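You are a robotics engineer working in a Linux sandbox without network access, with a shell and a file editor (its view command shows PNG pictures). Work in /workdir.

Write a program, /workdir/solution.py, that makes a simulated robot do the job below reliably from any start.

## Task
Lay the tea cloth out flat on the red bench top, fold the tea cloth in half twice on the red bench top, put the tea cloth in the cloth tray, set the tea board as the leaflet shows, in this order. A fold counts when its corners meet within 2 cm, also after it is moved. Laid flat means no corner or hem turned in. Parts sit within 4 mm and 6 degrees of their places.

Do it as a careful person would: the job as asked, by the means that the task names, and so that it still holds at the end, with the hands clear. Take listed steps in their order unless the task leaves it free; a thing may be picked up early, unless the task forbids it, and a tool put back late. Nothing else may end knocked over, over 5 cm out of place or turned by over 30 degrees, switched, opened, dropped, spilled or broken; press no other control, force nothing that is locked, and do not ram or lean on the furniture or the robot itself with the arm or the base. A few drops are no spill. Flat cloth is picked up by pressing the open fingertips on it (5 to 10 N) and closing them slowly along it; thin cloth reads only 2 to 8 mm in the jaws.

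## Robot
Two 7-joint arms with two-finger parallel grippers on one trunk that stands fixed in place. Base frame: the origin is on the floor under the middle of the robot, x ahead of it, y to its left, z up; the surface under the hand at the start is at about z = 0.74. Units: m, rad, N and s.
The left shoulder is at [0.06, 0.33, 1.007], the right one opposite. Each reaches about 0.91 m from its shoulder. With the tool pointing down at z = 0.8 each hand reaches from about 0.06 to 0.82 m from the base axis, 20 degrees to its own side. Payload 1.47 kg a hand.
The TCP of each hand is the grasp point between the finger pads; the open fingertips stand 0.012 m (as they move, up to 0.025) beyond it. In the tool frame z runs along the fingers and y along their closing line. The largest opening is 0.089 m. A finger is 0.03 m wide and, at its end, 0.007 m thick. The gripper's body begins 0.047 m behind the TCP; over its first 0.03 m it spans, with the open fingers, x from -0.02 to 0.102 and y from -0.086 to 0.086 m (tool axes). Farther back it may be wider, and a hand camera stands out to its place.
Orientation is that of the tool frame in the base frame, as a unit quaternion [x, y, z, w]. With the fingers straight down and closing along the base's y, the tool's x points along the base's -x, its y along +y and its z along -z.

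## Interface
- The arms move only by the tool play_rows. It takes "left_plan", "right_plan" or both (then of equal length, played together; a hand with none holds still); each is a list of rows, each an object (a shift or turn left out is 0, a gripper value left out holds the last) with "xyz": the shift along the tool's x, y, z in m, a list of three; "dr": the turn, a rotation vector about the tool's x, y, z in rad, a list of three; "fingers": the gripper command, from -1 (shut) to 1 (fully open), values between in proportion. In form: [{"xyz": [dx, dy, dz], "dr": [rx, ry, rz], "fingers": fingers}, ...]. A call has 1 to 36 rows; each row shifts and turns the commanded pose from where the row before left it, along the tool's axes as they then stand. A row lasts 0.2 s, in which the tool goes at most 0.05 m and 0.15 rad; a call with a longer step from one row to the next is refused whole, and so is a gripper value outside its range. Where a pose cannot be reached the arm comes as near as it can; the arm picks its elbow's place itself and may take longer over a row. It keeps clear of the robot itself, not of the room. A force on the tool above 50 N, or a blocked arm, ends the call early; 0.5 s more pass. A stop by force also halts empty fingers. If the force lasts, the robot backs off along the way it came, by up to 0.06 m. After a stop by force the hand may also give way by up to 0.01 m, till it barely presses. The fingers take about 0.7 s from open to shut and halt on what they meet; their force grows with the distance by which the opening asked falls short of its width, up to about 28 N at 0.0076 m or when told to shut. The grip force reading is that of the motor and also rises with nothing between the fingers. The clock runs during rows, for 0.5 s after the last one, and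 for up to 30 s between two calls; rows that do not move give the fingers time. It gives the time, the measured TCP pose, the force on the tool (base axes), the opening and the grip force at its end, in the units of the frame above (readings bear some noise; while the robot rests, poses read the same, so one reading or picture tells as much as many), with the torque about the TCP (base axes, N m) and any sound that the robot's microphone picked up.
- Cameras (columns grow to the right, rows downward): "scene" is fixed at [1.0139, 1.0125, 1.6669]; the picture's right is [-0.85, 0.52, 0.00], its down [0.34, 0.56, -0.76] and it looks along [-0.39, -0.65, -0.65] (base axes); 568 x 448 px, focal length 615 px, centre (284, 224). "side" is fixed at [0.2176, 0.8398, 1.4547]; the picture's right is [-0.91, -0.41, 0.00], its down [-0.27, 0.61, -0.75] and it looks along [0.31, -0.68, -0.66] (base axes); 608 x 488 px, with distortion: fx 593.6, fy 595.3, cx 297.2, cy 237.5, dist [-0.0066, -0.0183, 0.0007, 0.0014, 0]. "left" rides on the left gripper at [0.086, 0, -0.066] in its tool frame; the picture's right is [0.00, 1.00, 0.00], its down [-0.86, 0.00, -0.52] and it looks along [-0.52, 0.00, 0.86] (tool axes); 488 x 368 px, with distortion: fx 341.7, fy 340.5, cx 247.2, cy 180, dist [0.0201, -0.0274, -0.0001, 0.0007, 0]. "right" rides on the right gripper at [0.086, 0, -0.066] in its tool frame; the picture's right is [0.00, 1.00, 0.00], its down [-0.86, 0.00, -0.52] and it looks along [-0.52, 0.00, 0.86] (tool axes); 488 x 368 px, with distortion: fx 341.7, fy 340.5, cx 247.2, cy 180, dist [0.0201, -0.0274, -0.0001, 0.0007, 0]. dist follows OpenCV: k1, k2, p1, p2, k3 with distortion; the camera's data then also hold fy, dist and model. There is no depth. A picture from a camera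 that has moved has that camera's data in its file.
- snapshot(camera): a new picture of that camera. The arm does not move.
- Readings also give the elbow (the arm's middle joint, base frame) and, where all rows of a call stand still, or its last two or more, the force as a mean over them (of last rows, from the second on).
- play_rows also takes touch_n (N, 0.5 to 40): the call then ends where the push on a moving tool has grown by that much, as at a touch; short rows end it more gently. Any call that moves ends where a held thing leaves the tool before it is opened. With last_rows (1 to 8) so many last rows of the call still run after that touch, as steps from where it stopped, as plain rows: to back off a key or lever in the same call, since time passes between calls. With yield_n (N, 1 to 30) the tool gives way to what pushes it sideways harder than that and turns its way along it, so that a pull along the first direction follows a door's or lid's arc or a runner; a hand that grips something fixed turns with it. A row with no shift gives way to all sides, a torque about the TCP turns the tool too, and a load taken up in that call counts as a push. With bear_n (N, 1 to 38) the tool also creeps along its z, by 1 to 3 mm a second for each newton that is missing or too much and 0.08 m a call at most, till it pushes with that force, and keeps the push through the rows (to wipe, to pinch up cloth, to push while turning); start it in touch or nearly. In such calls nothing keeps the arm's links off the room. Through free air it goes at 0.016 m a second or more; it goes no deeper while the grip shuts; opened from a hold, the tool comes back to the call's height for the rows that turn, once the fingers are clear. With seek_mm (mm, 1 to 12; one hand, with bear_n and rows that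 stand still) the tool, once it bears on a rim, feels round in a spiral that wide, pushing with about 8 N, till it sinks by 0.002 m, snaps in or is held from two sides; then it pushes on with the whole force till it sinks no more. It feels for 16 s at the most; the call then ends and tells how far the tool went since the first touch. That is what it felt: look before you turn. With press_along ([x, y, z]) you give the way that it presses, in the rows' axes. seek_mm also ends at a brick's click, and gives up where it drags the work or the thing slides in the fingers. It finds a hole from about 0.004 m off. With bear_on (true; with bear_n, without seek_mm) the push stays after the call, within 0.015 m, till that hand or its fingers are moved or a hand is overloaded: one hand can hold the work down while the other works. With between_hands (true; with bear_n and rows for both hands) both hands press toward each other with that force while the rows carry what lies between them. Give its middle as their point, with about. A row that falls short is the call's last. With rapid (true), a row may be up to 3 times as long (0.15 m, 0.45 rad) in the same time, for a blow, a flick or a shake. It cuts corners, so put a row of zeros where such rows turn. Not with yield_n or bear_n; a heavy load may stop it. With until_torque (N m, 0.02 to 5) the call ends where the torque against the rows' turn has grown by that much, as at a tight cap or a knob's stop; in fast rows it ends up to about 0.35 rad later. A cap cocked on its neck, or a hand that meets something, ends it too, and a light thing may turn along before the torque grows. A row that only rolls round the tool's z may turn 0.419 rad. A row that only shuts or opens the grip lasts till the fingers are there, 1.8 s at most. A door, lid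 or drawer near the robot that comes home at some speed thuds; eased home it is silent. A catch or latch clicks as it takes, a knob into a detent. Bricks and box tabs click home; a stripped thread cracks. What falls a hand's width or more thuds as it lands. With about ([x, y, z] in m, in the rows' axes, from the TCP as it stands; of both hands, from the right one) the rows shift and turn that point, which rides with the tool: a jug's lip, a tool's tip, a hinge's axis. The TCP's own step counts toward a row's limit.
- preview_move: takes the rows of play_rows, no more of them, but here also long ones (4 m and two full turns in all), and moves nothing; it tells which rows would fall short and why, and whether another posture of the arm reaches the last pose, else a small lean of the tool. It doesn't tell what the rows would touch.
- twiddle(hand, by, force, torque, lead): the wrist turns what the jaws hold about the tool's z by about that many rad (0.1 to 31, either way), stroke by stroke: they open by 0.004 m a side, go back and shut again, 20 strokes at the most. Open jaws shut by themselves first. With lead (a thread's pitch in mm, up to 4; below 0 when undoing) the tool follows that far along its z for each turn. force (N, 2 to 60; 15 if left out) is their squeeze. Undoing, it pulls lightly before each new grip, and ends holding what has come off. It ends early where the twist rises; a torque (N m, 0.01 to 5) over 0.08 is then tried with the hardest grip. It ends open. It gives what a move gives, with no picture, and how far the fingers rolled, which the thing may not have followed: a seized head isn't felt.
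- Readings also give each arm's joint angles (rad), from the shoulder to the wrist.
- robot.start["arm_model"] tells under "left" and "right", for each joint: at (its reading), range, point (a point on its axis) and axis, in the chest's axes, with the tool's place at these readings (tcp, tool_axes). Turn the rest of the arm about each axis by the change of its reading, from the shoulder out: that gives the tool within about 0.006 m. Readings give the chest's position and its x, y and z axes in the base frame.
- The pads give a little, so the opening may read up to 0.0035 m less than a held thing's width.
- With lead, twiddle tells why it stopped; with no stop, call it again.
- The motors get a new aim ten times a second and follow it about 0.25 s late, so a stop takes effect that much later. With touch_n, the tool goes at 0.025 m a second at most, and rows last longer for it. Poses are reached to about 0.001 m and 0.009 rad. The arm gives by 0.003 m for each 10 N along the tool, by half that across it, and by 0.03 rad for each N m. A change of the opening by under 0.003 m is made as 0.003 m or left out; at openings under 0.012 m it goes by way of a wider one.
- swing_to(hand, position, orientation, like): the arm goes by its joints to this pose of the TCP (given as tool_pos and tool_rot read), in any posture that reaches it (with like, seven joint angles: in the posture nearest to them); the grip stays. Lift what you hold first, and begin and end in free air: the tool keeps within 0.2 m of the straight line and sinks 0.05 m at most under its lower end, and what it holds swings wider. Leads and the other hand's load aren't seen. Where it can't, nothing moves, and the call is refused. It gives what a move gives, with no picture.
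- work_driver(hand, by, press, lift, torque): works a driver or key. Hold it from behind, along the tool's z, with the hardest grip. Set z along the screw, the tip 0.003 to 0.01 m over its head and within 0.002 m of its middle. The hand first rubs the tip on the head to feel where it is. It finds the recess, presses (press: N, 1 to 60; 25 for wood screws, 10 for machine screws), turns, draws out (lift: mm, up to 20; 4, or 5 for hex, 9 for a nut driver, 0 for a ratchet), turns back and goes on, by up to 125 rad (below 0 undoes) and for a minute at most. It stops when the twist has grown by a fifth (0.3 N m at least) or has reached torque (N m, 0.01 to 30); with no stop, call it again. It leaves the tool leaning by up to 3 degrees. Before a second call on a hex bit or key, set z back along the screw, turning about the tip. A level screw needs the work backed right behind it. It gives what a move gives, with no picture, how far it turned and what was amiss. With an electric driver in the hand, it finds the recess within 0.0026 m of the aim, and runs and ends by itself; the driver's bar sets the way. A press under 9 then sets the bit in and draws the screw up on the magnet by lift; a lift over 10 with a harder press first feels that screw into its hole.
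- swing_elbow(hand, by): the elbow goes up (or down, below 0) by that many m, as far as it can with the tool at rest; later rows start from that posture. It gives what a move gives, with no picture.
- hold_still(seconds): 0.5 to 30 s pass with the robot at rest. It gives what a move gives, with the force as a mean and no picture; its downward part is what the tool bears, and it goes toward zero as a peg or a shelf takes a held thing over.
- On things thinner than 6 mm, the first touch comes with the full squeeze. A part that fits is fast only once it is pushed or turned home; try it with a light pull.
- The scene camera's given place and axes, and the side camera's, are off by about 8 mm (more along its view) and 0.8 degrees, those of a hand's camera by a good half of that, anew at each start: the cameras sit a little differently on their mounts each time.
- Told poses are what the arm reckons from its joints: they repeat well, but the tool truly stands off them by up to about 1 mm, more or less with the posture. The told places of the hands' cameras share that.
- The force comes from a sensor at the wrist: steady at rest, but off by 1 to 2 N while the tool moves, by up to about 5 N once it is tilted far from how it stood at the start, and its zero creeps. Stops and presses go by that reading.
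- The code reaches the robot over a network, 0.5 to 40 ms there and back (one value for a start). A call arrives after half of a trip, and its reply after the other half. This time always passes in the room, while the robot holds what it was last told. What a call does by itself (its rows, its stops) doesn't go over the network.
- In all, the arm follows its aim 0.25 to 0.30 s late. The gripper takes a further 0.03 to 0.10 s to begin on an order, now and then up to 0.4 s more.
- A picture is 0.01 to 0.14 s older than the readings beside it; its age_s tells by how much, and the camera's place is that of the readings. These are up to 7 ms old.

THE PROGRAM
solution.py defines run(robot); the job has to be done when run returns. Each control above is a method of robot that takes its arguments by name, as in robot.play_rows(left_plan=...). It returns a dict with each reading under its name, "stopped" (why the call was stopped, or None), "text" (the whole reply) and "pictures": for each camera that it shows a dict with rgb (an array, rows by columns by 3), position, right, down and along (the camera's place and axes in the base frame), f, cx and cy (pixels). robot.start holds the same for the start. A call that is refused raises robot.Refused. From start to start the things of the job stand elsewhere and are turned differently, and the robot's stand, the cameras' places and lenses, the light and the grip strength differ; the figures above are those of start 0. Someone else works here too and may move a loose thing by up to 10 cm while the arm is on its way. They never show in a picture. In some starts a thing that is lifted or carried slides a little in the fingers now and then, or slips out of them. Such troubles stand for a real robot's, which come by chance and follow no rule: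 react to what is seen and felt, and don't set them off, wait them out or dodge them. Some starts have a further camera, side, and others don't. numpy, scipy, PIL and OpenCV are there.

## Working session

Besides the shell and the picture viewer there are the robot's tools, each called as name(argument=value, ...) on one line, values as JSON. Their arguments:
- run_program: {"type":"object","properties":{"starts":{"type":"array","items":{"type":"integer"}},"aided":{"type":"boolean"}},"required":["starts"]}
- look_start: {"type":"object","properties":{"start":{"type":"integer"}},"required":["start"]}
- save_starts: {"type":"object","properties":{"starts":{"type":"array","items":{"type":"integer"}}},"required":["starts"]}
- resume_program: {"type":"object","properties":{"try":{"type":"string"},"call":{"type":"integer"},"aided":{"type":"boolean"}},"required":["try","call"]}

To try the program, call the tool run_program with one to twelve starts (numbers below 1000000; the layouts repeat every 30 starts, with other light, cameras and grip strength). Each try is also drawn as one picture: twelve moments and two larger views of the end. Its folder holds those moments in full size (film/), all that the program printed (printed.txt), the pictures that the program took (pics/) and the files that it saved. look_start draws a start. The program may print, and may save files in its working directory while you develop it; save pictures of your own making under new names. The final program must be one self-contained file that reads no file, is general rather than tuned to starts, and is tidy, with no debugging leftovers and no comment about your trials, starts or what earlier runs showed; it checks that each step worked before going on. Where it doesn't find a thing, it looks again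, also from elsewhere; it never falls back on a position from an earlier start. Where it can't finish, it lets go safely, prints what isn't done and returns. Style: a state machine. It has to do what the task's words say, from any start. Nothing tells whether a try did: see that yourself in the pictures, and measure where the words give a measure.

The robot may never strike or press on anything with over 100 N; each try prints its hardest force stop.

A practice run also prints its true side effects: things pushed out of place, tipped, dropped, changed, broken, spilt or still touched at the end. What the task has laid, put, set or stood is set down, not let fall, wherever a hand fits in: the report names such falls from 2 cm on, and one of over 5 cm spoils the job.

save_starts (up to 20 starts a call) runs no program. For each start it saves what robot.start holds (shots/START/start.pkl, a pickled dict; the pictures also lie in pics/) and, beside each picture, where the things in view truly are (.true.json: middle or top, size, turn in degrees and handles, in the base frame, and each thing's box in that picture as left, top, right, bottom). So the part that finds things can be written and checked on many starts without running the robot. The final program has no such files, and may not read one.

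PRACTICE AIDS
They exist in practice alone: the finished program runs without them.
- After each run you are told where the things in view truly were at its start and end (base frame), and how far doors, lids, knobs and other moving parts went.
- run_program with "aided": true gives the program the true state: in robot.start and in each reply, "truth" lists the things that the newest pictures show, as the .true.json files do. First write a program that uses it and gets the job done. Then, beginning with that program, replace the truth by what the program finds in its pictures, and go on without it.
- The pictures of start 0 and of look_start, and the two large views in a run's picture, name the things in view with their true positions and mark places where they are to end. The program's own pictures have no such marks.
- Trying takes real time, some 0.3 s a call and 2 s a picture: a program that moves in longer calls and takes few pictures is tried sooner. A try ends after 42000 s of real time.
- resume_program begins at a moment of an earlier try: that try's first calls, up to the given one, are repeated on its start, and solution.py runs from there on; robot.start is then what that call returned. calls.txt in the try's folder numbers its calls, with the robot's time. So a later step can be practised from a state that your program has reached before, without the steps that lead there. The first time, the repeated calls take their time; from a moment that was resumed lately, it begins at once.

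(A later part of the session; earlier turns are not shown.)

```bash
cd /workdir; cat dev/m_bench.py
```

```text
# A kind of part: the radius and height of its rim, its full height, the width at which it is gripped
# and the fingertips' height there, and its looks (size, green, blue, hollowness) with their leeway.
Kind = namedtuple("Kind", "name count radius rim height width grip looks leeway")
POT = Kind("pot", 1, 0.029, 0.062, 0.062, 0.058, 0.035, (1.02, 0.69, 0.0, 0.65), (0.03, 0.05, 0.05, 0.25))
STRAINER = Kind("strainer", 1, 0.029, 0.045, 0.045, 0.058, 0.037, (1.015, 0.49, 0.11, 0.13), (0.03, 0.04, 0.05, 0.15))
LID = Kind("lid", 1, 0.0255, 0.009, 0.03, 0.017, 0.019, (1.02, 0.65, 0.02, -0.09), (0.03, 0.04, 0.05, 0.08))
CADDY = Kind("caddy", 1, 0.022, 0.064, 0.064, 0.044, 0.036, (0.98, 0.0, -0.3, -0.1), (0.03, 0.12, 0.1, 0.1))
CUP = Kind("cup", 4, 0.022, 0.038, 0.038, 0.044, 0.018, (1.035, 0.7, 0.0, 0.45), (0.03, 0.05, 0.05, 0.18))
KINDS = (POT, STRAINER, LID, CADDY, CUP)

BOARD_SIZE, BOARD_TOP = np.array([0.252, 0.148]), 0.022
TRAY_SIZE, TRAY_TOP = np.array([0.21, 0.21]), 0.035
LEAFLET_SIZE, LEAFLET_TOP = np.array([0.42, 0.193]), 0.27
RECESSES = np.array([  # x and y on the board, and radius
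    [-0.048, 0.038, 0.0247], [0.048, 0.038, 0.0228],
    [-0.096, -0.038, 0.0137], [-0.032, -0.038, 0.0137], [0.032, -0.038, 0.0137], [0.096, -0.038, 0.0137]])
MAP = Grid([0.1, -0.9], [1.0, 1.1], 0.005)
FAN = np.array([heading(angle) for angle in np.arange(0, 2 * PI, PI / 16)])


class Part:
    """A part, its place, the level on which it stands, and how doubtful its sighting was."""

    def __init__(self, kind, at, base=0.0, doubt=0.0):
        self.kind, self.at, self.base, self.doubt = kind, at, base, doubt


class Box(namedtuple("Box", "centre yaw size")):
    """A rectangular thing on the bench."""

    def place(self, local):
        return self.centre + turned(local, self.yaw)

    def distance(self, points):
        """How far points are outside it; below 0 within."""
        beyond = abs(turned(points - self.centre, -self.yaw)) - self.size / 2
        return norm(np.maximum(beyond, 0)) + np.minimum(beyond.max(-1), 0)


def find_box(layer, size, least):
    """The rectangle that best covers a marked patch of the map, or None."""
    half = int(norm(size) / 2 / MAP.cell) + 5
    cells = MAP.cell * np.moveaxis(np.mgrid[-half:half + 1, -half:half + 1], 0, -1)
    best, found = least, None
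    for yaw in np.radians(np.arange(-135, 45 if size[0] != size[1] else -45, 2)):
        distance = Box(np.zeros(2), yaw, size).distance(cells)
        inside = np.clip(0.5 - distance / MAP.cell, 0, 1)
        around = (1 - inside) * (distance < 0.02)
        score = cv2.filter2D(layer.astype(np.float32), -1, inside / inside.sum() - 0.5 * around / around.sum())
        if score.max() > best:
            best, found = score.max(), Box(MAP.low + MAP.cell * np.array(np.unravel_index(score.argmax(), score.shape)), yaw, size)
    return found


def colour_maps(views):
    """For each cell of the map, how many views show it, show bare bench, the board's and the tray's wood."""
    maps = np.zeros((4,) + MAP.shape)
    for view in views:
        green, blue, _ = np.moveaxis(view.tints(), -1, 0)
        yellow = green - blue
        bare = (abs(yellow) < 0.2) & (green > -0.2) & (green < 0.28)
        board = (yellow > 0.48) & (blue < -0.14) & (green > 0.24) & (green < 0.45)
        tray = (yellow > 0.22) & (yellow < 0.48) & (green > 0.08) & (green < 0.3)
        for layer, mask, height in zip(maps, (np.ones_like(bare), bare, board, tray), (0, 0, BOARD_TOP, 0.012)):
            image, shown = view.plan(MAP, BENCH_Z + height, mask.astype(np.float32))
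            layer += image * shown
    return maps[0], maps[1], maps[2] / np.maximum(maps[0], 1), maps[3] / np.maximum(maps[0], 1)


def fit_circle(grid, image, shown, centre, radius, reaches):
    """Fits a circle to the places where an image falls off outward. Also returns the share that fits."""
    for far in reaches:
        offsets = np.linspace(-far, far, 25) * grid.cell
        ways = FAN[grid.sample(shown.astype(np.float32), centre + (radius + 3 * grid.cell) * FAN) > 0.99]
        if len(ways) < 12:
            return centre, radius, 0.0
        profiles = grid.sample(image, centre + (radius + offsets[:, None]) * ways[:, None])
        points = centre + (radius + falls(profiles, offsets))[:, None] * ways
        fit = optimize.least_squares(lambda x: (norm(points - x[:2]) - x[2]) / grid.cell, np.r_[centre, radius],
                                     loss="cauchy", f_scale=0.4, x_scale=grid.cell)
        centre, radius = fit.x[:2], fit.x[2]
    return centre, radius, (abs(fit.fun) < 0.7).sum() / len(FAN)


def find_parts(view, base=0.0):
    """The parts that stand upright at a level in a picture, known by their rims."""
    level = BENCH_Z + base + 0.04
    depth = view.eye[2] - level
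    corners = view.ground(np.array([[0, 0], [0, 1], [1, 0], [1, 1]]) * view.rgb.shape[1::-1], level)[:, :2]
    grid = Grid(np.maximum(corners.min(0), view.eye[:2] - 1.3 * depth), np.minimum(corners.max(0), view.eye[:2] + 1.3 * depth),
                max(depth / view.K[0, 0], 0.0008))
    image, shown = view.plan(grid, level, view.tints())
    green, blue, light = np.moveaxis(image, -1, 0)
    pale = light + (green - blue) / 3 - blue
    edge = pale if base == 0 else abs(green + blue) + 0.6 * pale
    slope = np.array(np.gradient(cv2.GaussianBlur(edge, (0, 0), 1.0))) * ndimage.binary_erosion(shown, iterations=3)
    slope = (slope / (np.hypot(*slope) + 0.03)).astype(np.float32)
    radii = np.array([kind.radius * depth / (depth + 0.04 - kind.rim) for kind in KINDS])
    guesses = np.outer(radii, 1.02 + np.array([-0.006, 0, 0.006]) / depth).ravel()
    scores = []
    for radius in guesses / grid.cell:
        steps = np.mgrid[-int(radius) - 4:int(radius) + 5, -int(radius) - 4:int(radius) + 5]
        ring = np.exp(-(np.hypot(*steps) - radius) ** 2 / 2)
        scores.append(-sum(cv2.filter2D(slope[k], -1, ring * steps[k] / radius / ring.sum()) for k in (0, 1)))
    best = np.max(scores, axis=0)
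    parts = []
    for cell in np.argwhere((best == ndimage.maximum_filter(best, int(2 * radii.min() / grid.cell))) & (best > 0.33)):
        guess = guesses[np.argmax([score[tuple(cell)] for score in scores])]
        centre, radius, share = fit_circle(grid, edge, shown, grid.low + grid.cell * cell, guess, (3.5, 2.5))

        def band(layer, inner, outer):
            return np.median(grid.sample(layer, centre + radius * np.linspace(inner, outer, 4)[:, None, None] * FAN))

        looks = band(green, 0.6, 0.9), band(blue, 0.6, 0.9), band(pale, 0.88, 0.95) - band(pale, 0.6, 0.75)
        odds = [norm((np.r_[radius / size, looks] - kind.looks) / kind.leeway) for kind, size in zip(KINDS, radii)]
        if share > 0.6 and min(odds) < 4.5:
            kind = KINDS[np.argmin(odds)]
            at = view.ground(view.project(np.r_[centre, level]), BENCH_Z + base + kind.rim)[:2]
            parts.append(Part(kind, at, base, min(odds) + 8 * (1 - share) + 2 * norm(at - view.eye[:2]) / depth))
    return parts


def board_edges():
    """Points along the edges of the board, and the way outward at each."""
    normals = np.repeat([[1, 0], [-1, 0], [0, 1], [0, -1]], 20, axis=0)
    along = np.tile(np.linspace(-0.9, 0.9, 20), 4)[:, None] * abs(normals[:, ::-1])
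    return (normals + along) * BOARD_SIZE / 2, normals


def fit_board(views, board, mount, calibrate):
    """Fits the board to its edges in pictures from above; to calibrate, also the camera's seat on its mount."""
    points, normals = board_edges()
    level = BENCH_Z + BOARD_TOP
    spread = np.r_[0.004, 0.004, 0.008, 0.008, 0.008, 0.008] * calibrate
    state = np.r_[np.zeros(6), board.centre, board.yaw, 0]
    for far in (0.018, 0.006, 0.004):
        offsets, found = np.linspace(-far, far, 41), []
        for view in views:
            view.seat(mount + state[:6] * spread)
            lines = state[6:8] + turned(points[:, None] + offsets[:, None] * normals[:, None], state[8])
            pixels = view.project(np.dstack([lines, np.full(lines.shape[:2], level)])).astype(np.float32)
            image = cv2.GaussianBlur(view.rgb[..., 1].astype(np.float32), (0, 0), 0.7)
            shown = cv2.remap(view.clear, pixels, None, cv2.INTER_NEAREST).all(1)
            edges = points + falls(cv2.remap(image, pixels, None, cv2.INTER_CUBIC), offsets)[:, None] * normals
            found.append((view, view.project(np.c_[state[6:8] + turned(edges, state[8]), np.full(len(edges), level)]), shown))

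        def misfit(x):
            return np.concatenate([
                (((turned(view.seat(mount + x[:6] * spread).ground(pixels, level)[:, :2] - x[6:8], -x[8]) - points) * normals).sum(1)
                 - x[9])[shown] for view, pixels, shown in found])

        state = optimize.least_squares(lambda x: np.r_[misfit(x) / 0.0004, x[:6], x[9] / 0.0005], state, loss="cauchy",
                                       x_scale=np.r_[np.ones(6), 0.003, 0.003, 0.01, 0.001]).x
    if (abs(misfit(state)) < 0.0008).sum() < 40 * len(views):
        raise Trouble("the board's edges are not where they were expected")
    return Box(state[6:8], state[8], BOARD_SIZE), mount + state[:6] * spread


def recess_darkness(view, board):
    """How much darker the picture is within the recesses than around them."""
    rings = board.place(RECESSES[:, None, None, :2] + (RECESSES[:, 2, None] + [-0.003, 0.004])[..., None, None] * FAN)
    light = lookup(view.tints()[..., 2], view.project(np.concatenate([rings, np.full(rings.shape[:-1] + (1,), BENCH_Z + BOARD_TOP)], -1)))
    return np.median(light[:, 1] - light[:, 0], axis=1)


class Bench:
    """What is known of the bench top and the things on it."""

    def __init__(self, arms):
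        self.arms = arms
        self.board = self.tray = self.leaflet = self.zone = self.heap = None
        self.loose, self.seated = [], {}
        self.surveys = 0

    def survey(self):
        """Looks over the whole bench with both hands' cameras, each time from somewhat other places."""
        arms, views = self.arms, []
        aside = np.array([(0, 0), (0.04, 0.06), (-0.02, 0.11)][self.surveys % 3])
        self.surveys += 1
        for x, left, right in ((0.38, 0.32, -0.3), (0.68, 0.32, -0.3), (0.68, 0.64, 0.02), (0.38, 0.64, 0.02)):
            arms.move({hand: view_pose(above(aside + [x, y], 0), 0.5, PI, hand=hand) for hand, y in zip(HANDS, (left, right))}, width=OPEN)
            views += [arms.view(hand) for hand in HANDS]
        if self.outline(views)[1][0] < -0.58:
            for x in (0.38, 0.66):
                arms.move({"right": view_pose(above([x, -0.56], 0), 0.5, PI, hand="right")})
                views.append(arms.view("right"))
        self.read(views)
        arms.rest["right"] = pose_at("right", [0.4, max(self.ends[0] - 0.04, -0.55), 1.08], PI)
        arms.park(HANDS)

    def outline(self, views):
        """The bench's near edge, and its ends."""
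        bare = largest(ndimage.binary_opening(colour_maps(views)[1] > 0.6, iterations=2))
        rows, columns = np.flatnonzero(bare.sum(1) > 60), np.flatnonzero(bare.sum(0) > 25)
        if not len(rows) or not len(columns):
            raise Trouble("the bench is not in view")
        return MAP.low[0] + MAP.cell * rows[0], MAP.low[1] + MAP.cell * columns[[0, -1]]

    def read(self, views):
        cells = MAP.points()
        seen, bare, board, tray = colour_maps(views)
        self.near, self.ends = self.outline(views)
        self.top = (cells[..., 0] >= self.near) & (cells[..., 1] >= self.ends[0]) & (cells[..., 1] <= self.ends[1])
        taken = self.top & (bare < 0.6)
        found = find_box(board * self.top, BOARD_SIZE, 0.25), find_box(tray * self.top, TRAY_SIZE, 0.25) or self.tray
        if None in found:
            raise Trouble("the board or the tray is not in view")
        self.take_board(found[0])
        self.tray = found[1]
        taken &= (self.board.distance(cells) > 0.012) & (self.tray.distance(cells) > 0.012)
        self.leaflet = find_box(taken * np.where(seen > 0, 1.0, 0.5), LEAFLET_SIZE, 0.35) or Box(np.array([2.0, 0]), 0, LEAFLET_SIZE)
        taken &= self.leaflet.distance(cells) > 0.012
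        self.loose = []
        for part in sorted((part for view in views for part in find_parts(view)), key=lambda part: part.doubt):
            if (part.doubt < 7 and self.near - 0.02 < part.at[0] < 0.87
                    and self.leaflet.distance(part.at) > 0 and self.board.distance(part.at) > 0
                    and all(norm(part.at - other.at) > 0.035 for other in self.loose)
                    and sum(other.kind is part.kind for other in self.loose) < part.kind.count):
                self.loose.append(part)
                taken &= norm(cells - part.at) > part.kind.radius + 0.008
        self.clutter = ndimage.binary_opening(taken & (seen > 0), iterations=2)
        self.heap = largest(self.clutter & (cells[..., 0] < 0.86))

    def heap_middle(self):
        """The middle of the largest thing that is none of those known, or None."""
        return MAP.points()[self.heap].mean(0) if self.heap.sum() * MAP.cell ** 2 > 0.004 else None

    def open_cells(self, grid, parts=True):
        """The cells of the bench top on which nothing known stands."""
        cells = grid.points()
        free = self.inset(cells) > 0.004
        for box in (self.board, self.tray, self.leaflet):
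            free &= box.distance(cells) > 0.008
        for part in self.loose if parts else ():
            free &= norm(cells - part.at) > part.kind.radius + 0.012
        return free

    def choose_zone(self):
        """Picks the work place for the cloth, and the place of its first fold."""
        cells, free = MAP.points(), self.open_cells(MAP, False)
        costs = 8 * np.maximum(0.2 - MAP.cell * ndimage.distance_transform_cdt(free, "chessboard"), 0)
        costs += 3 * np.maximum(0.24 - self.leaflet.distance(cells), 0) + norm((cells - [0.48, 0]) * [0.6, 1])
        costs += 3 * np.maximum(cells[..., 1] - 0.08, 0)
        for hand in HANDS:
            costs += 4 * np.maximum(reach(hand, cells + [0.15, SIDE[hand] * 0.06]) - 0.71, 0)
        for part in self.loose:
            costs += 0.03 * (abs(cells - part.at).max(-1) < 0.25)
        self.zone = cells[np.unravel_index(np.argmin(costs), costs.shape)]
        ahead = ~free & (abs(cells[..., 1] - self.zone[1]) < 0.16) & (cells[..., 0] > self.zone[0])
        self.far = cells[ahead][:, 0].min(initial=1.0)
        self.fold = np.array([max(self.near + 0.16, min(self.far - 0.2, 0.47)), self.zone[1]])

    def out_of_way(self, points):
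        """How far points are from where the cloth and the hands need room."""
        heap = self.zone if self.heap_middle() is None else self.heap_middle()
        boxes = (Box(self.zone, 0, np.array([0.49, 0.49])), Box(self.fold - [0.035, 0.25], 0, np.array([0.24, 0.2])),
                 Box((heap + self.zone) / 2, angle_of(heap - self.zone), np.array([norm(heap - self.zone), 0.28])))
        return np.min([box.distance(points) for box in boxes], axis=0)

    def find_tray(self):
        self.arms.move({"left": view_pose(above(self.tray.centre - [0.03, 0], 0), 0.45, PI, hand="left")}, width=OPEN)
        tray = find_box(colour_maps([self.arms.view("left")])[3] * self.top, TRAY_SIZE, 0.25)
        if tray is None:
            raise Trouble("the tray is not where it was")
        self.tray = tray

    def surroundings(self, points, skip=()):
        """The level distance from points to each thing on the bench, and the things' heights."""
        parts = [part for part in self.loose + list(self.seated.values()) if part not in skip]
        discs = [[*part.at, part.kind.radius, part.base + part.kind.rim + 0.008 * (part.kind is LID)] for part in parts]
        discs += [[*part.at, LID.width / 2, part.base + LID.height] for part in parts if part.kind is LID]
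        discs += [[*cell, 0.014, 0.06 if cell[0] < 0.85 else 0.15] for cell in MAP.points()[::4, ::4][self.clutter[::4, ::4]]]
        discs = np.array(discs + [[2, 0, 0, 0]])
        points = np.asarray(points)[..., :2]
        boxes = [(self.board, BOARD_TOP), (self.tray, TRAY_TOP)] + [
            (self.leaflet._replace(size=LEAFLET_SIZE * [1, 1 - low]), LEAFLET_TOP * (low + 0.25)) for low in (0, 0.25, 0.5, 0.75)]
        distances = np.concatenate([norm(points[..., None, :] - discs[:, :2]) - discs[:, 2],
                                    np.stack([box.distance(points) for box, _ in boxes], -1)], -1)
        return distances, np.r_[discs[:, 3], [height for _, height in boxes]]

    def gaps(self, poses, width, skip=()):
        """The room that a hand has at each pose."""
        shape = hand_shape(width)
        centres = placed(poses, shape)
        distances, heights = self.surroundings(centres, skip)
        return (np.hypot(np.maximum(distances, 0), np.maximum(centres[..., 2:] - BENCH_Z - heights, 0)).min(-1) - shape[:, 3]).min(-1)

    def inset(self, points):
        """How far points are within the edges of the bench top."""
        return np.minimum(points[..., 0] - self.near, np.minimum(points[..., 1] - self.ends[0], self.ends[1] - points[..., 1]))

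    def take_board(self, box):
        """Keeps a newly seen place of the board, the same way round as before."""
        flip = self.board is not None and np.cos(box.yaw - self.board.yaw) < 0
        self.board = box._replace(yaw=wrap(box.yaw + PI * flip))
        for seat, part in self.seated.items():
            part.at = self.place_of(seat)

    def place_of(self, seat):
        return self.board.place(RECESSES[seat.recess, :2])

    def board_pose(self, height, turn=0.0, tilt=0.28):
        """A pose with the left camera over the board, so that it sees none of its sides."""
        yaw = easy_yaw("left", self.board.centre) + turn
        pose = np.r_[0, 0, 0, yaw, -tilt * heading(yaw)]
        pose[:3] = above(self.board.centre - 0.05 * heading(yaw), BOARD_TOP + height) - rotation(pose) @ CAMERA_AT
        return pose

    def calibrate(self):
        """Finds how the left camera sits on its mount, and which way round the board lies."""
        arms, views = self.arms, []
        for height, turn, tilt in ((0.4, 0, 0.3), (0.4, 1.5, 0.4), (0.22, 1.5, 0.2), (0.22, 0, 0.2), (0.22, -1.5, 0.2), (0.4, -1.5, 0.4)):
            arms.move({"left": self.board_pose(height, turn, tilt)}, width=OPEN)
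            views.append(arms.view("left"))
        arms.park(["left"])
        board, arms.mounts["left"] = fit_board(views, self.board, np.zeros(6), True)
        self.board = max((board, board._replace(yaw=wrap(board.yaw + PI))), key=lambda box: recess_darkness(views[0], box).sum())
```

```bash
cd /workdir; cat dev/m_parts.py; cat dev/pics.sh dev/seq.sh dev/lib.py
```

```text
# The place of a part on the board: its recess, the level of its foot, and that of the rim it passes.
Seat = namedtuple("Seat", "kind recess base rim")
SEATS = (Seat(POT, 0, 0.012, BOARD_TOP), Seat(STRAINER, 0, 0.0375, 0.074), Seat(LID, 0, 0.07, 0.0825),
         Seat(CADDY, 1, 0.012, BOARD_TOP), *(Seat(CUP, recess, 0.012, BOARD_TOP) for recess in (2, 3, 4, 5)))
LEANS = (0, 0.15, -0.15, 0.3, -0.3, 0.45, -0.45, 0.6)


def grip_pose(kind, at, base, yaw, lean):
    """The pose that holds an upright part. The hand leans about its closing line, away from the camera's side."""
    height = base + kind.grip + tip_length(kind.width) * np.cos(lean) + 0.013 * abs(np.sin(lean)) * (kind.height - kind.grip < 0.015)
    pose = np.r_[above(at, height), yaw, -lean * heading(yaw)]
    pose[:2] -= np.clip(height - base - kind.height + 0.004, 0, None) * np.tan(lean) * -heading(yaw)
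    return pose


def in_reach(hand, pose):
    return 0.18 < wrist_distance(hand, pose) < 0.636 and abs(twist(hand, pose, pose[3])) < 2.45


class Parts:
    """Moves the parts of the tea set."""

    def __init__(self, arms, bench):
        self.arms, self.bench = arms, bench

    def best_pose(self, hand, poses, width, skip):
        """The cost and the pose of the best of those poses that are in reach and have room."""
        other = {OTHER[hand]: self.arms.rest[OTHER[hand]]}
        poses = [pose for pose in poses if in_reach(hand, pose) and arm_gap({hand: pose, **other}) > 0.03]
        if not poses:
            return np.inf, None
        gaps = self.bench.gaps(poses, width, skip)
        strain = np.array([abs(twist(hand, pose, pose[3])) for pose in poses])
        costs = np.where(gaps > 0.001, 100 * np.maximum(0.018 - gaps, 0) + 0.05 * strain + np.maximum(strain - 2, 0), np.inf)
        return costs.min(), poses[np.argmin(costs)]

    def holding(self, hand, part, at, base, lean, play):
        """The best pose to hold a part at a place, with the jaws wider than it by some play."""
        poses = [grip_pose(part.kind, at, base, easy_yaw(hand, at) + turn, lean) for turn in np.linspace(-2.4, 2.4, 25)]
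        return self.best_pose(hand, poses, part.kind.width + play, [part])

    def plan(self, hand, part, at, base, play):
        """The cost, lean and both end poses of a carry."""
        best = (np.inf, 0, None, None)
        for lean in LEANS:
            if 2 * abs(lean) < best[0]:
                (first, start), (second, end) = (self.holding(hand, part, *place, lean, room)
                                                 for place, room in (((part.at, part.base), 0.02), ((at, base), play)))
                best = min(best, (first + second + 2 * abs(lean), lean, start, end), key=lambda option: option[0])
        return best

    def route(self, hand, end, shape, margin, floor, skip=(), lean=None):
        """The lowest short way to a pose that clears all things. With a lean, it keeps a part upright."""
        start = self.arms.pose(hand)
        ends = np.array([start, end])
        ends[:, 3] = [twist(hand, pose, pose[3]) for pose in ends]
        middle, length = ends[:, :2].mean(0), norm(ends[1, :2] - ends[0, :2])
        side = across(unit(ends[1, :2] - ends[0, :2]))
        share = np.linspace(0, 1, 4 + int(length / 0.015))[:, None]
        best = (np.inf, None)
        for bow in sorted(np.arange(-0.3, 0.31, 0.03), key=abs):
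            for skew in (1, 0.5, 2):
                poses = ends[0] + share * (ends[1] - ends[0])
                poses[:, :2] += bow * side * np.sin(PI * share ** skew)
                cost = norm(np.diff(poses[:, :2], axis=0)).sum()
                if cost >= best[0] or abs(bow) > length:
                    continue
                poses[:, 3] += [easy_yaw(hand, pose) for pose in poses]
                if lean is not None:
                    poses[:, 4:] = [-lean * heading(yaw) for yaw in poses[:, 3]]
                    poses[:, 2] = floor
                centres = placed(poses, shape)
                distances, heights = self.bench.surroundings(centres, skip)
                room = shape[:, 3:] + margin * (heights < 0.125)
                over = (shape[:, 3:] + max(margin, 0.01)) * np.sqrt(np.maximum(1 - (distances.clip(0) / room) ** 2, 0))
                lifts = np.where(distances < room, BENCH_Z + heights + over - centres[..., 2:], 0)
                lifts = ndimage.maximum_filter1d(lifts.max((1, 2)).clip(0), 3)
                poses[:, 2] += lifts
                cost += 15 * lifts.max() + 15 * lifts.mean() + 5 * np.maximum(0.33 - reach(hand, poses), 0).mean()
                cost += 2 * np.mean(self.bench.inset(poses) < 0.03) * (lean is not None)
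                if cost < best[0] and all(in_reach(hand, pose) for pose in poses[1:-1:2]):
                    best = (cost, poses)
        if best[1] is None:
            raise Trouble("the %s hand has no free way" % hand)
        return best[1]

    def retire(self, hand):
        arms = self.arms
        if norm(arms.pose(hand)[:3] - arms.rest[hand][:3]) > 0.03:
            arms.move({hand: [*self.route(hand, arms.rest[hand], hand_shape(OPEN), 0.02, 0)[2:-1:2], arms.rest[hand]]})
        arms.park([hand])

    def travel(self, hand, pose, width):
        """Takes an empty hand to a pose, with the other one out of the way."""
        self.retire(OTHER[hand])
        self.arms.move({hand: [*self.route(hand, pose, hand_shape(OPEN), 0.02, 0)[2:-1:2], pose]}, width=width)

    def inspect(self, hand, at, base, yaw):
        """Looks at a place from near by. Returns the parts that show."""
        options = [(abs(turn) + 10 * (distance - 0.2), view_pose(above(at, base + 0.04), distance, yaw + turn, 0.35, hand))
                   for distance in (0.2, 0.26, 0.34) for turn in np.arange(-2.4, 2.5, 0.6)]
        for _, pose in sorted(options, key=lambda option: option[0]):
            if in_reach(hand, pose) and self.bench.gaps([pose], OPEN)[0] > 0.03:
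                self.travel(hand, pose, OPEN)
                return find_parts(self.arms.view(hand), base)
        raise Trouble("the %s hand cannot look at a part" % hand)

    def locate(self, hand, part, yaw):
        """Finds the place of a part anew from near by, if need be from several sides."""
        for turn in (0, 1.2, -1.2, 0):
            seen = [other.at for other in self.inspect(hand, part.at, part.base, yaw + turn)
                    if other.kind is part.kind and norm(other.at - part.at) < 0.03]
            if seen:
                moved, part.at = norm(seen[0] - part.at), seen[0]
                if moved < 0.015:
                    return
        raise Trouble("the %s is not where it was" % part.kind.name)

    def take(self, hand, part, at, base, play):
        """Takes a part for a carry. Returns the lean and the pose at the carry's end."""
        arms, kind = self.arms, part.kind
        start = self.plan(hand, part, at, base, play)[2]
        self.locate(hand, part, easy_yaw(hand, part.at) if start is None else start[3])
        _, lean, start, end = self.plan(hand, part, at, base, play)
        if start is None:
            raise Trouble("the %s cannot be taken" % kind.name)
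        dbg(part_error, arms, part, "seen lean %.2f twists %.1f %.1f" % (lean, twist(hand, start, start[3]), twist(hand, end, end[3])))
        over = start + [0, 0, kind.height - kind.grip + 0.015, 0, 0, 0]
        self.travel(hand, over + [0, 0, 0.04, 0, 0, 0], kind.width + 0.02)
        if arms.move({hand: [over, start]}, step=0.005, touch_n=6):
            arms.shift([hand], [0, 0, 0.07], rapid=False)
            raise Trouble("the hand met something over the " + kind.name)
        arms.grip([hand], 0)
        if abs(arms.width(hand) - kind.width + 0.001) > 0.005:
            dbg(log, "width", arms.width(hand))
            self.let_go(hand, kind.width + 0.02)
            raise Trouble("the grip on the %s is not right" % kind.name)
        return lean, end

    def let_go(self, hand, width):
        self.arms.grip([hand], width)
        self.arms.shift([hand], [0, 0, 0.05], step=0.025, rapid=False)

    def carry(self, hand, part, lean, end, rim, skip=()):
        """Carries a part low over the bench till it hangs over the rim of its place."""
        arms, kind = self.arms, part.kind
        start = arms.pose(hand)
        shape = hand_shape(kind.width)
        bottom = above(part.at, part.base + 0.004) - start[:3] + np.c_[(kind.radius - 0.004) * FAN[::4], np.zeros(8)]
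        shape = np.vstack([shape, np.c_[bottom @ rotation(start), np.full(8, 0.004)]])
        floor = start[2] - part.base + 0.01
        margin = np.clip(self.bench.gaps([start, end], kind.width, [part, *skip]).min() - 0.004, 0.002, 0.01)
        poses = self.route(hand, end, shape, margin, floor, [part, *skip], lean)
        hover = np.r_[end[:2], floor + rim - 0.002, end[3:]]
        poses[-1, 2] = max(poses[-1, 2], hover[2])
        dbg(log, "   carry", len(poses), "top %.3f" % (poses[:, 2].max() - floor), "w", arms.width(hand), "lean", lean, "gap %.3f" % margin, poses[np.argmax(poses[:, 2])][:4], end[:4])
        arms.move({hand: [*poses, hover]}, step=0.02)

    def lower(self, hand, pose):
        """Lowers a part till it bears on something. Returns how far above the pose that is."""
        arms = self.arms
        for _ in range(2):
            arms.move({hand: np.r_[pose[:2], arms.pose(hand)[2] - 0.001, pose[3:]]}, step=0.005, touch_n=4)
        dbg(log, "   hover", (arms.pose(hand) - pose)[:2] * 1000)
        arms.move({hand: pose - [0, 0, 0.025, 0, 0, 0]}, step=0.003, touch_n=4)
        return arms.pose(hand)[2] - pose[2]

    @contextmanager
    def holding_on(self, hand, kind):
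        """Lets go of a part after a carry; if that went wrong, it is first lowered where it hangs."""
        try:
            yield
        except Trouble:
            dbg(log, "   CARRY FAILED", self.arms.width(hand), self.arms.pose(hand), self.arms.last["time"])
            if self.arms.width(hand) > kind.width - 0.008:
                self.arms.shift([hand], [0, 0, BENCH_Z + 0.02 - self.arms.pose(hand)[2]], step=0.004, touch_n=4)
            raise
        finally:
            self.let_go(hand, kind.width + 0.009)

    def relay(self, hand, part, at):
        """Stands a part at another place of the bench."""
        lean, end = self.take(hand, part, at, 0.0, 0.02)
        with self.holding_on(hand, part.kind):
            self.carry(hand, part, lean, end, 0.0)
            self.lower(hand, end)
        part.at, part.base = at, 0.0

    def seat(self, part, seat):
        """Sets a part into its place on the board, or else stands it back where it was."""
        arms, bench = self.arms, self.bench
        at = bench.place_of(seat)
        lean, end = self.take("left", part, at, seat.base, 0.008)
        start = arms.pose("left")
        with self.holding_on("left", part.kind):
            self.carry("left", part, lean, end, seat.rim)
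            short = self.lower("left", end)
            dbg(log, "   SEAT", part.kind.name, "dz %.4f" % short, (arms.pose("left")[:2] - end[:2]) * 1000)
            if short > 0.003:
                arms.play({"left": [{}] * 3}, bear_n=8, seek_mm=4, press_along=(rotation(end).T @ [0, 0, -1]).tolist())
                short = arms.pose("left")[2] - end[2]
                dbg(log, "   SEEK dz %.4f" % short, (arms.pose("left")[:2] - end[:2]) * 1000)
            if short > 0.003:
                arms.shift(["left"], [0, 0, seat.rim + 0.008 - seat.base], step=0.01)
                self.carry("left", Part(part.kind, at, seat.rim + 0.008), lean, start, 0.0, [part])
                self.lower("left", start)
        if abs(short + 0.002) > 0.005:
            raise Trouble("the %s does not go into its place" % part.kind.name)
        part.at, part.base = at, seat.base
        bench.loose.remove(part)
        bench.seated[seat] = part

    def review_board(self):
        """Looks where the board is, whether the parts on it are in their places, and whether others stand on it."""
        bench = self.bench
        self.travel("left", bench.board_pose(0.36), OPEN)
        view = self.arms.view("left")
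        bench.take_board(fit_board([view], bench.board, self.arms.mounts["left"], False)[0])
        dbg(save_board, self, view)
        for recess in {seat.recess for seat in bench.seated}:
            seat = max((seat for seat in bench.seated if seat.recess == recess), key=lambda seat: seat.base)
            at = bench.place_of(seat)
            looks = chain([find_parts(view, seat.base)], (self.inspect("left", at, seat.base, easy_yaw("left", at) + turn) for turn in (0, 1.5, -1.5)))
            if not any(part.kind is seat.kind and norm(part.at - at) < 0.005 for parts in looks for part in parts):
                print("the %s is not in its place" % seat.kind.name)
                dbg(log, "NOT IN PLACE", seat.kind.name, seat.recess)
                del bench.seated[seat]
        return view

    def strays(self, view, seat):
        """The parts for a seat that stand on the board without having been set there."""
        bench = self.bench
        parts = [part for part in find_parts(view, seat.base) if norm(part.at - bench.place_of(seat)) < 0.008]
        parts += [part for part in find_parts(view, BOARD_TOP) if bench.board.distance(part.at) < 0
                  and all(norm(part.at - other.at) > 0.025 for other in parts + list(bench.seated.values()))]
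        return [part for part in parts if part.kind is seat.kind]

    def move_aside(self, part, cost):
        """Stands a part at the free place with the least cost, by the hand that does it best, if one can."""
        bench = self.bench
        places = MAP.points()[::4, ::4].reshape(-1, 2)
        places = places[bench.inset(places) > 0.05]
        distances, heights = bench.surroundings(places, [part])
        room = (distances - np.where(heights > 0.066, 0.05, 0)).min(-1)
        costs = np.where(room > 0.05, cost(places) + 5 * np.maximum(0.07 - room, 0), np.inf)
        best = (np.inf, None, None)
        for hand in HANDS:
            if any(np.isfinite(self.holding(hand, part, part.at, part.base, lean, 0.02)[0]) for lean in LEANS):
                own = np.where(abs(reach(hand, places) - 0.485) < 0.215, costs, np.inf)
                for index in np.argsort(own)[:120:8]:
                    if own[index] < best[0]:
                        effort = self.plan(hand, part, places[index], 0.0, 0.02)[0] + 20 * max(0.3 - reach(hand, part.at), 0)
                        best = min(best, (own[index] + effort, hand, places[index]), key=lambda option: option[0])
                        if np.isfinite(effort):
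                            break
        if best[1] is None:
            return False
        dbg(log, "relay", part.kind.name, best[1], part.at, best[2])
        self.relay(best[1], part, best[2])
        return True

    def bring_near(self, part, seat):
        """Hands a part on along the bench if the left hand cannot take it to the board. Returns whether it did."""
        if 0.28 < reach("left", part.at) < 0.7 and np.isfinite(self.plan("left", part, self.bench.place_of(seat), seat.base, 0.008)[0]):
            return False
        if not self.move_aside(part, lambda places: norm(places - part.at) + 10 * np.maximum(abs(reach("left", places) - 0.48) - 0.14, 0)
                               + 10 * np.maximum(self.arms.rest["right"][1] + 0.33 - places[:, 1], 0) + (norm(places - part.at) < 0.05)):
            raise Trouble("the %s is out of reach" % part.kind.name)
        return True
#!/bin/bash
# pics.sh cols scale RUN:first-last ... : montage of o*.png
cd /workdir; python3 - "$@" <<'Q'
import sys,glob,os,numpy as np; sys.path.insert(0,'/workdir/dev'); from mont import mont
cols=int(sys.argv[1]); F=[];L=[]
for a in sys.argv[3:]:
    r,n=a.split(':'); p,s=r.split('.'); d=glob.glob('runs/%s_start%s*'%(p,s))[0]; N=[]
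    for x in n.split(','):
        x=[int(y) for y in x.split('-')]; N+=range(x[0],x[-1]+1)
    for k in N:
        f=d+'/o%02d.png'%k
        if os.path.exists(f): F.append(f); L.append('%s o%d'%(s,k))
mont(F,'view/a.png',cols,float(sys.argv[2]),L)
Q
#!/bin/bash
# seq.sh PREFIX : compact state sequence of each run
cd /workdir; python3 - $1 <<'Q'
import sys,glob,re
for d in sorted(glob.glob('runs/%s_*'%sys.argv[1])):
    out=[];wall=0;last=None
    for l in open(d+'/log.txt'):
        if l.startswith('>'):
            w=l.split(); wall=w[-1]; s=w[1]
            k={'judge':'','clear':'c','hang':'h','take_up':'UP','open_kite':'K','lay_anew':'A','smooth':'S','draw_hem':'D','slide_heap':'sl','turn_over':'T','set_board':'b','wake':''}.get(s,s)
            if k: out.append(k+('@'+w[3] if s in('fold','stow','turn_over') else ''))
            last=s
        elif l.startswith('TROUBLE'): out.append('!'+('' if 'let_go' in l else '('+' '.join(l.split()[2:5])+')'))
        elif last=='judge' and ' sides ' in l:
            m=re.search(r'(o\d+) .*area +([\d.]+).*true \(?([\w.]+)',l); out.append('[%s %s]'%(m[1],m[3]))
        elif 'max2d' in l and l.startswith('   '): out.append('<'+l.split()[1]+'>')
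        elif l.startswith('zone'): out.append(l.strip()[4:].split('parts')[0])
    print(d[-3:],'wall',wall,' '.join(out).replace('c c','cc').replace('c c','cc').replace('h h','hh').replace('h h','hh'))
Q
import sys,json,glob,pickle,cv2,numpy as np
sys.path.insert(0,'/workdir/dev'); from mont import mont
def src(*edits):
    s=''.join(open('/workdir/dev/'+f).read() for f in 'head.py m_geo.py m_arm.py m_view.py m_bench.py m_parts.py m_cloth.py m_job.py'.split())
    for a,b in edits:
        assert a in s,a; s=s.replace(a,b)
    return s+'\ndef dbg(*a): pass\n'
def pic(f):
    d=json.load(open(f[:-4]+'.json')); d['rgb']=cv2.imread(f)[...,::-1].copy(); return d
```

```bash
cd /workdir; grep -H pairs runs/083_*/log.txt | sed 's/runs.083_start//; s/.log.txt//' | awk '{k=$1; c[k]++; if (c[k]<=3) print}'; dev/pics.sh 7 0.62 083.261:1-5 083.255:1-8 083.250:1-9 083.247:1-6
```

```text
241:pairs [['0/47' '2/2'] ['3/35' '0/3'] ['3/35' '0/47']]
241:pairs [['0/31' '3/3']]
241:pairs [['2/3' '3/5']]
242:pairs [['1/74' '2/2'] ['3/14' '1/74'] ['2/2' '3/14']]
242:pairs [['1/104' '2/38']]
242:pairs [['0/3' '1/16']]
245:pairs [['2/1' '3/30'] ['3/30' '0/6'] ['0/55' '2/1'] ['3/30' '0/55']]
245:pairs [['2/4' '1/2']]
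245:pairs [['1/3' '0/1']]
247:pairs [['3/29' '0/3'] ['3/29' '0/3'] ['3/29' '0/48'] ['0/48' '2/0']]
247:pairs [['0/1' '3/29']]
247:pairs [['1/1' '2/0']]
250:pairs [['3/3' '0/2'] ['3/3' '0/2'] ['0/48' '2/1'] ['3/3' '0/48']]
250:pairs [['0/2' '1/2']]
251:pairs [['0/41' '1/51'] ['0/1' '1/51'] ['1/51' '0/1']]
251:pairs [['3/1' '1/31'] ['0/38' '2/76'] ['2/1' '3/1']]
251:pairs [['1/29' '2/2']]
252:pairs [['2/59' '0/50'] ['1/43' '2/59'] ['2/59' '3/22']]
252:pairs [['3/28' '0/46'] ['2/46' '3/28'] ['0/46' '1/66']]
252:pairs [['0/53' '1/51']]
255:pairs [['3/3' '0/1'] ['3/3' '0/1'] ['0/45' '2/2'] ['0/1' '2/2']]
259:pairs [['3/52' '2/2'] ['3/68' '2/2'] ['2/2' '1/51']]
259:pairs [['1/93' '2/0'] ['2/0' '1/10'] ['1/93' '3/53']]
259:pairs [['2/2' '1/2'] ['1/97' '3/74'] ['1/2' '3/74']]
261:pairs [['2/1' '3/1'] ['3/1' '0/2'] ['3/1' '0/53'] ['0/53' '2/1']]
263:pairs [['3/34' '2/0'] ['2/0' '3/34'] ['0/41' '3/34']]
263:pairs [['0/1' '2/3']]
263:pairs [['0/2' '2/3']]
269:pairs [['2/1' '3/1'] ['3/1' '0/3'] ['0/47' '2/1'] ['3/1' '0/47']]
269:pairs [['3/2' '2/1']]
269:pairs [['3/2' '2/2']]
```

View /workdir/view/a.png

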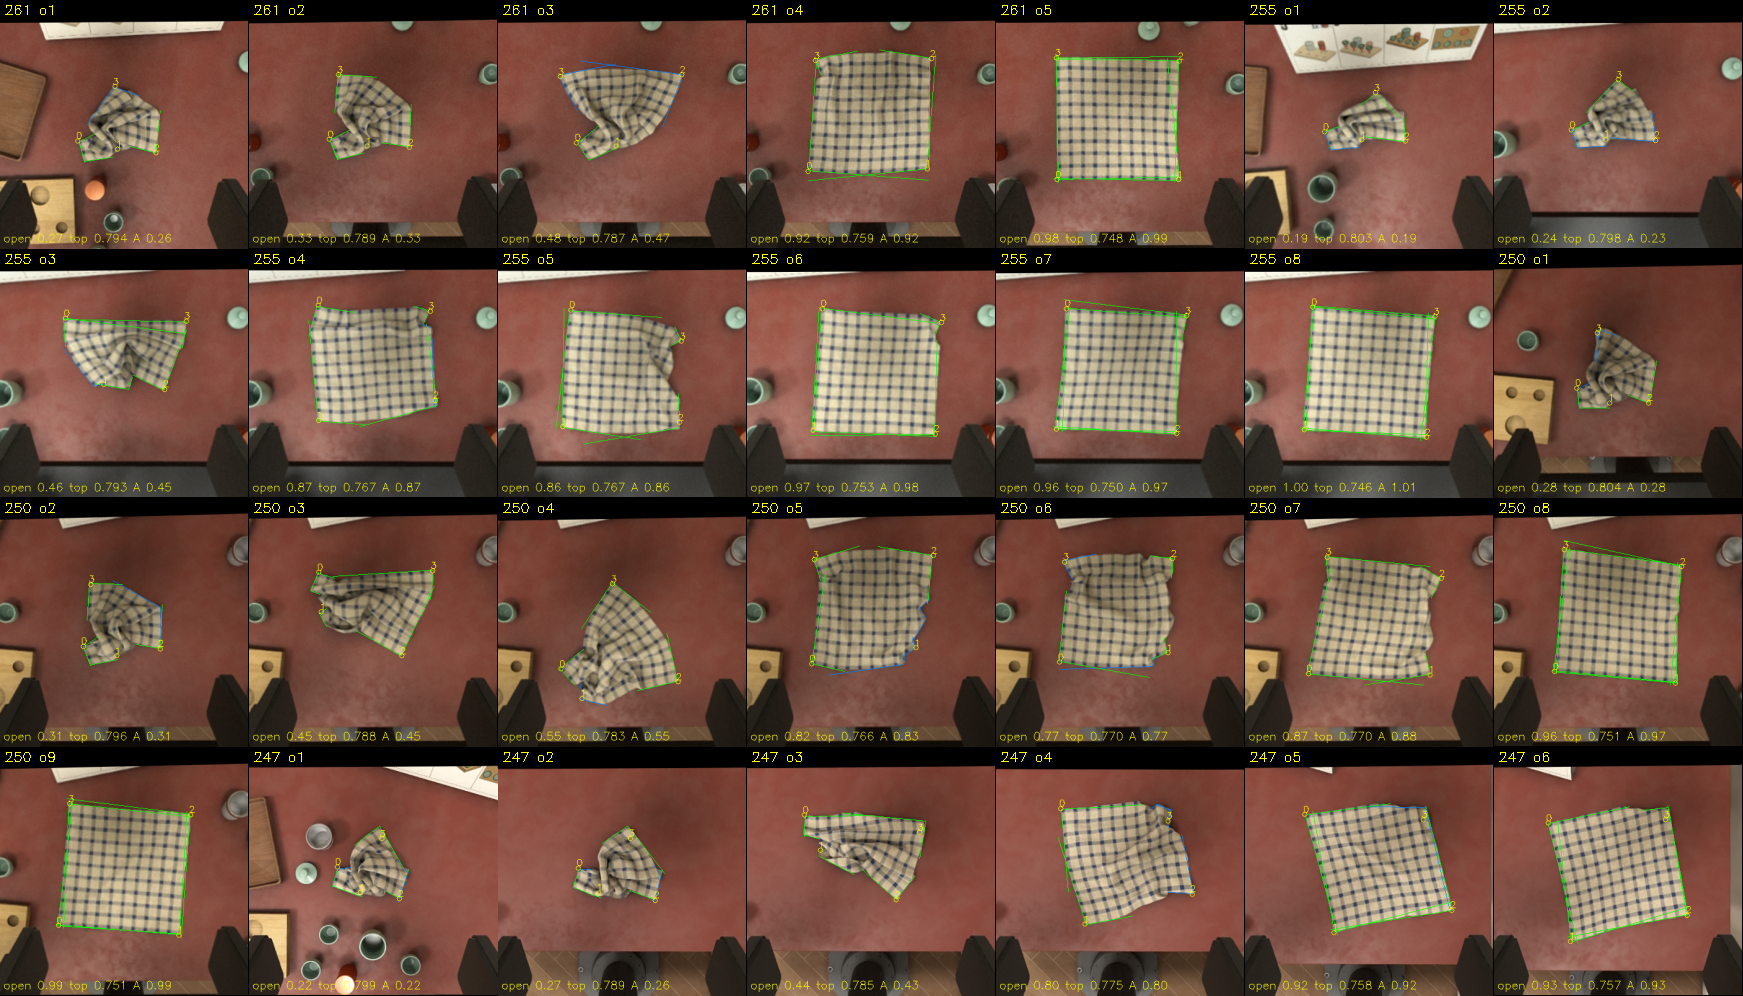

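```bash
cd /workdir; dev/pics.sh 7 0.62 083.247:7-13 083.245:1-14 083.259:2-8
```

```text
(no output)
```

View /workdir/view/a.png

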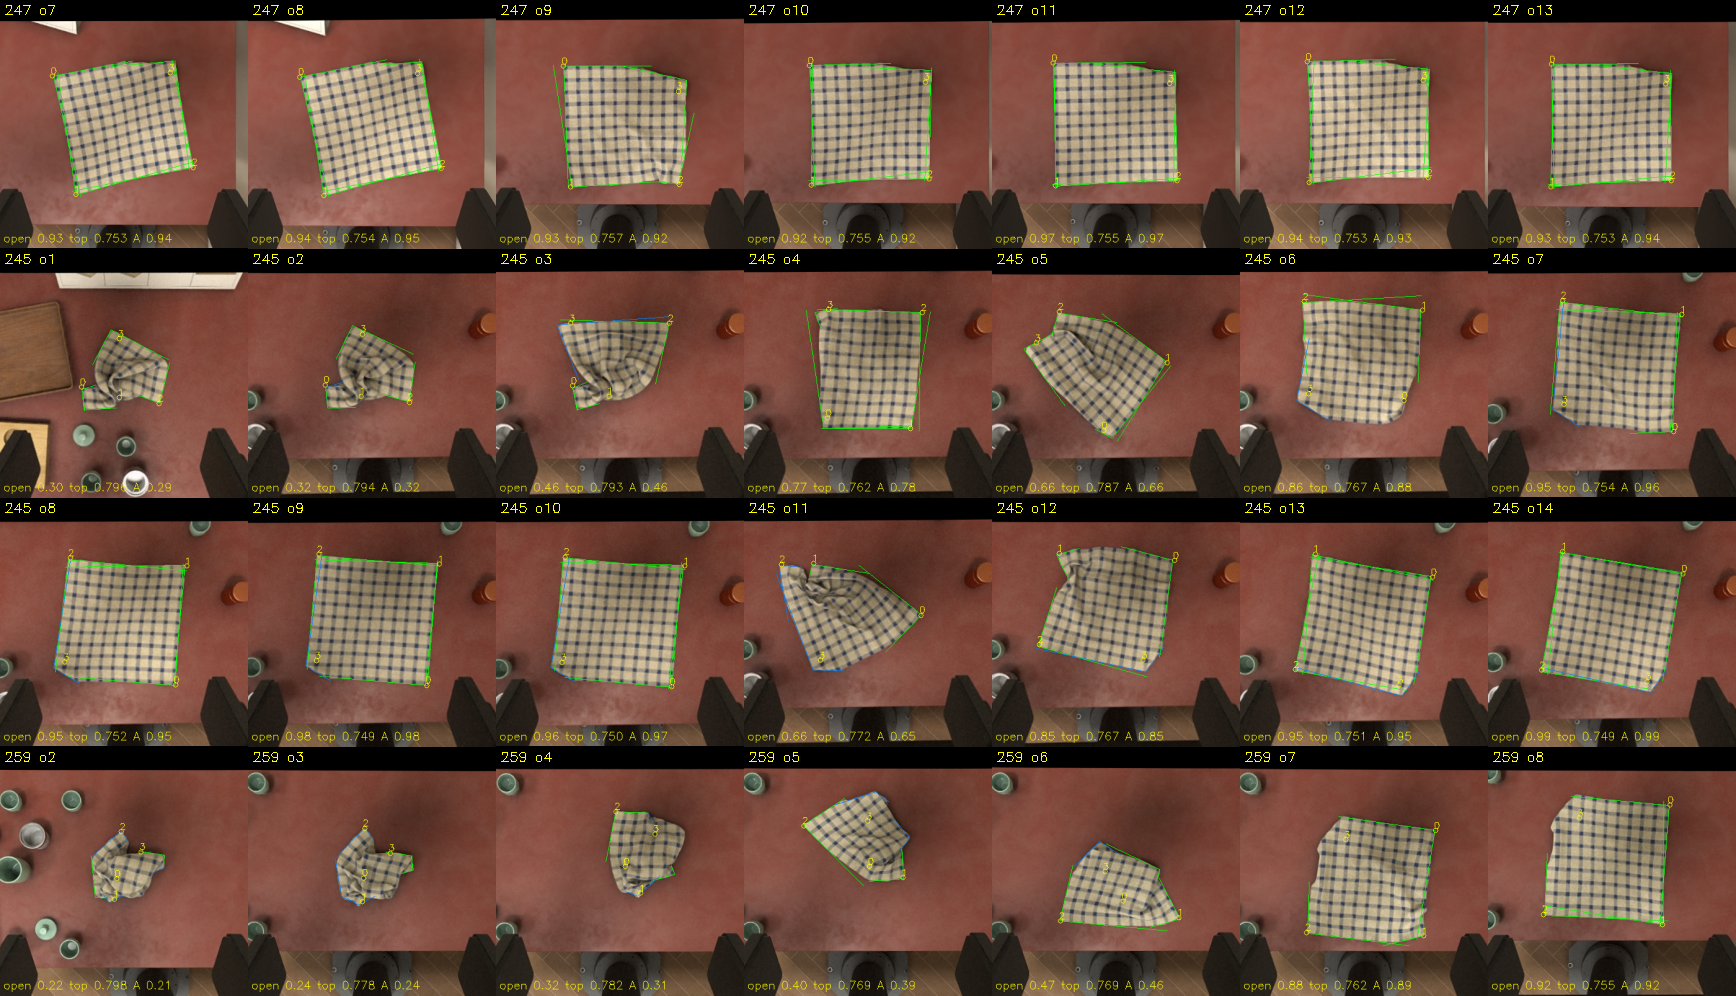

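```bash
cd /workdir; for p in 076 077 078 079 080 081 082; do dev/seq.sh $p 2>/dev/null | grep "T@" | cut -c1-700; done; ls runs | tail -40 | tr '\n' ' '; grep -A3 "> smooth" runs/083_start245/log.txt | head -5; sed -n '/o8 /,/o10 /p' runs/083_start245/log.txt | cut -c1-220
```

```text
216 wall 3487  [ .575 -.02 ] near .375 far .825  ccccccc [o1 0.26] UP hh K K [o5 0.86] S [o6 0.94] S [o7 0.95] S [o8 0.94] T@341 [o9 0.61] UP hhh K K K [o15 0.29] A [o16 0.31] A [o17 0.31] A [o18 0.28] UP hhhh
075_start182 075_start183 075_start185 075_start191 075_start195 075_start198 075_start199 075_start206 075_start207 075_start209 076_start214 076_start216 076_start217 076_start218 076_start219 076_start220 076_start222 076_start223 076_start224 076_start226 076_start227 076_start230 077_start224 078_start223 079_start224 080_start223 081_start224 082_start223 083_start241 083_start242 083_start245 083_start247 083_start250 083_start251 083_start252 083_start255 083_start259 083_start261 083_start263 083_start269 > smooth call 263 t 515.0 wall 972
   pulled | l [.42  .156 .742] w0.0136 | r [ .629 -.13   .742] w0.0143 
   pulled | l [.645 .14  .743] w0.0136 | r [ .381 -.071  .742] w0.0139 
   swept | r [ .348 -.097  .743] w0.0139 
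--
  o8 sides [294 284 280 289] area .950 cuts [2 7 5 3] dent 17 true (0.95 array([274 289 283 252]) array([399 376]))
> smooth call 305 t 611.3 wall 1186
   pulled | l [.658 .121 .743] w0.0139 | r [ .384 -.108  .742] w0.0139 
   pulled | l [.423 .149 .743] w0.0139 | r [ .645 -.128  .742] w0.0139 
> judge call 321 t 648.3 wall 1265
  o9 sides [295 292 290 290] area .985 cuts [3 5 4 2] dent 14 true (0.98 array([274 295 293 257]) array([411 377]))
> smooth call 325 t 657.5 wall 1273
   pulled | l [.663 .122 .743] w0.0136 | r [ .389 -.108  .742] w0.0139 
   pulled | l [.429 .151 .743] w0.0136 | r [ .65  -.132  .742] w0.0139 
> judge call 341 t 694.9 wall 1353
  o10 sides [292 292 287 289] area .973 cuts [3 7 7 4] dent 14 true (0.96 array([272 294 290 255]) array([406 377]))
```

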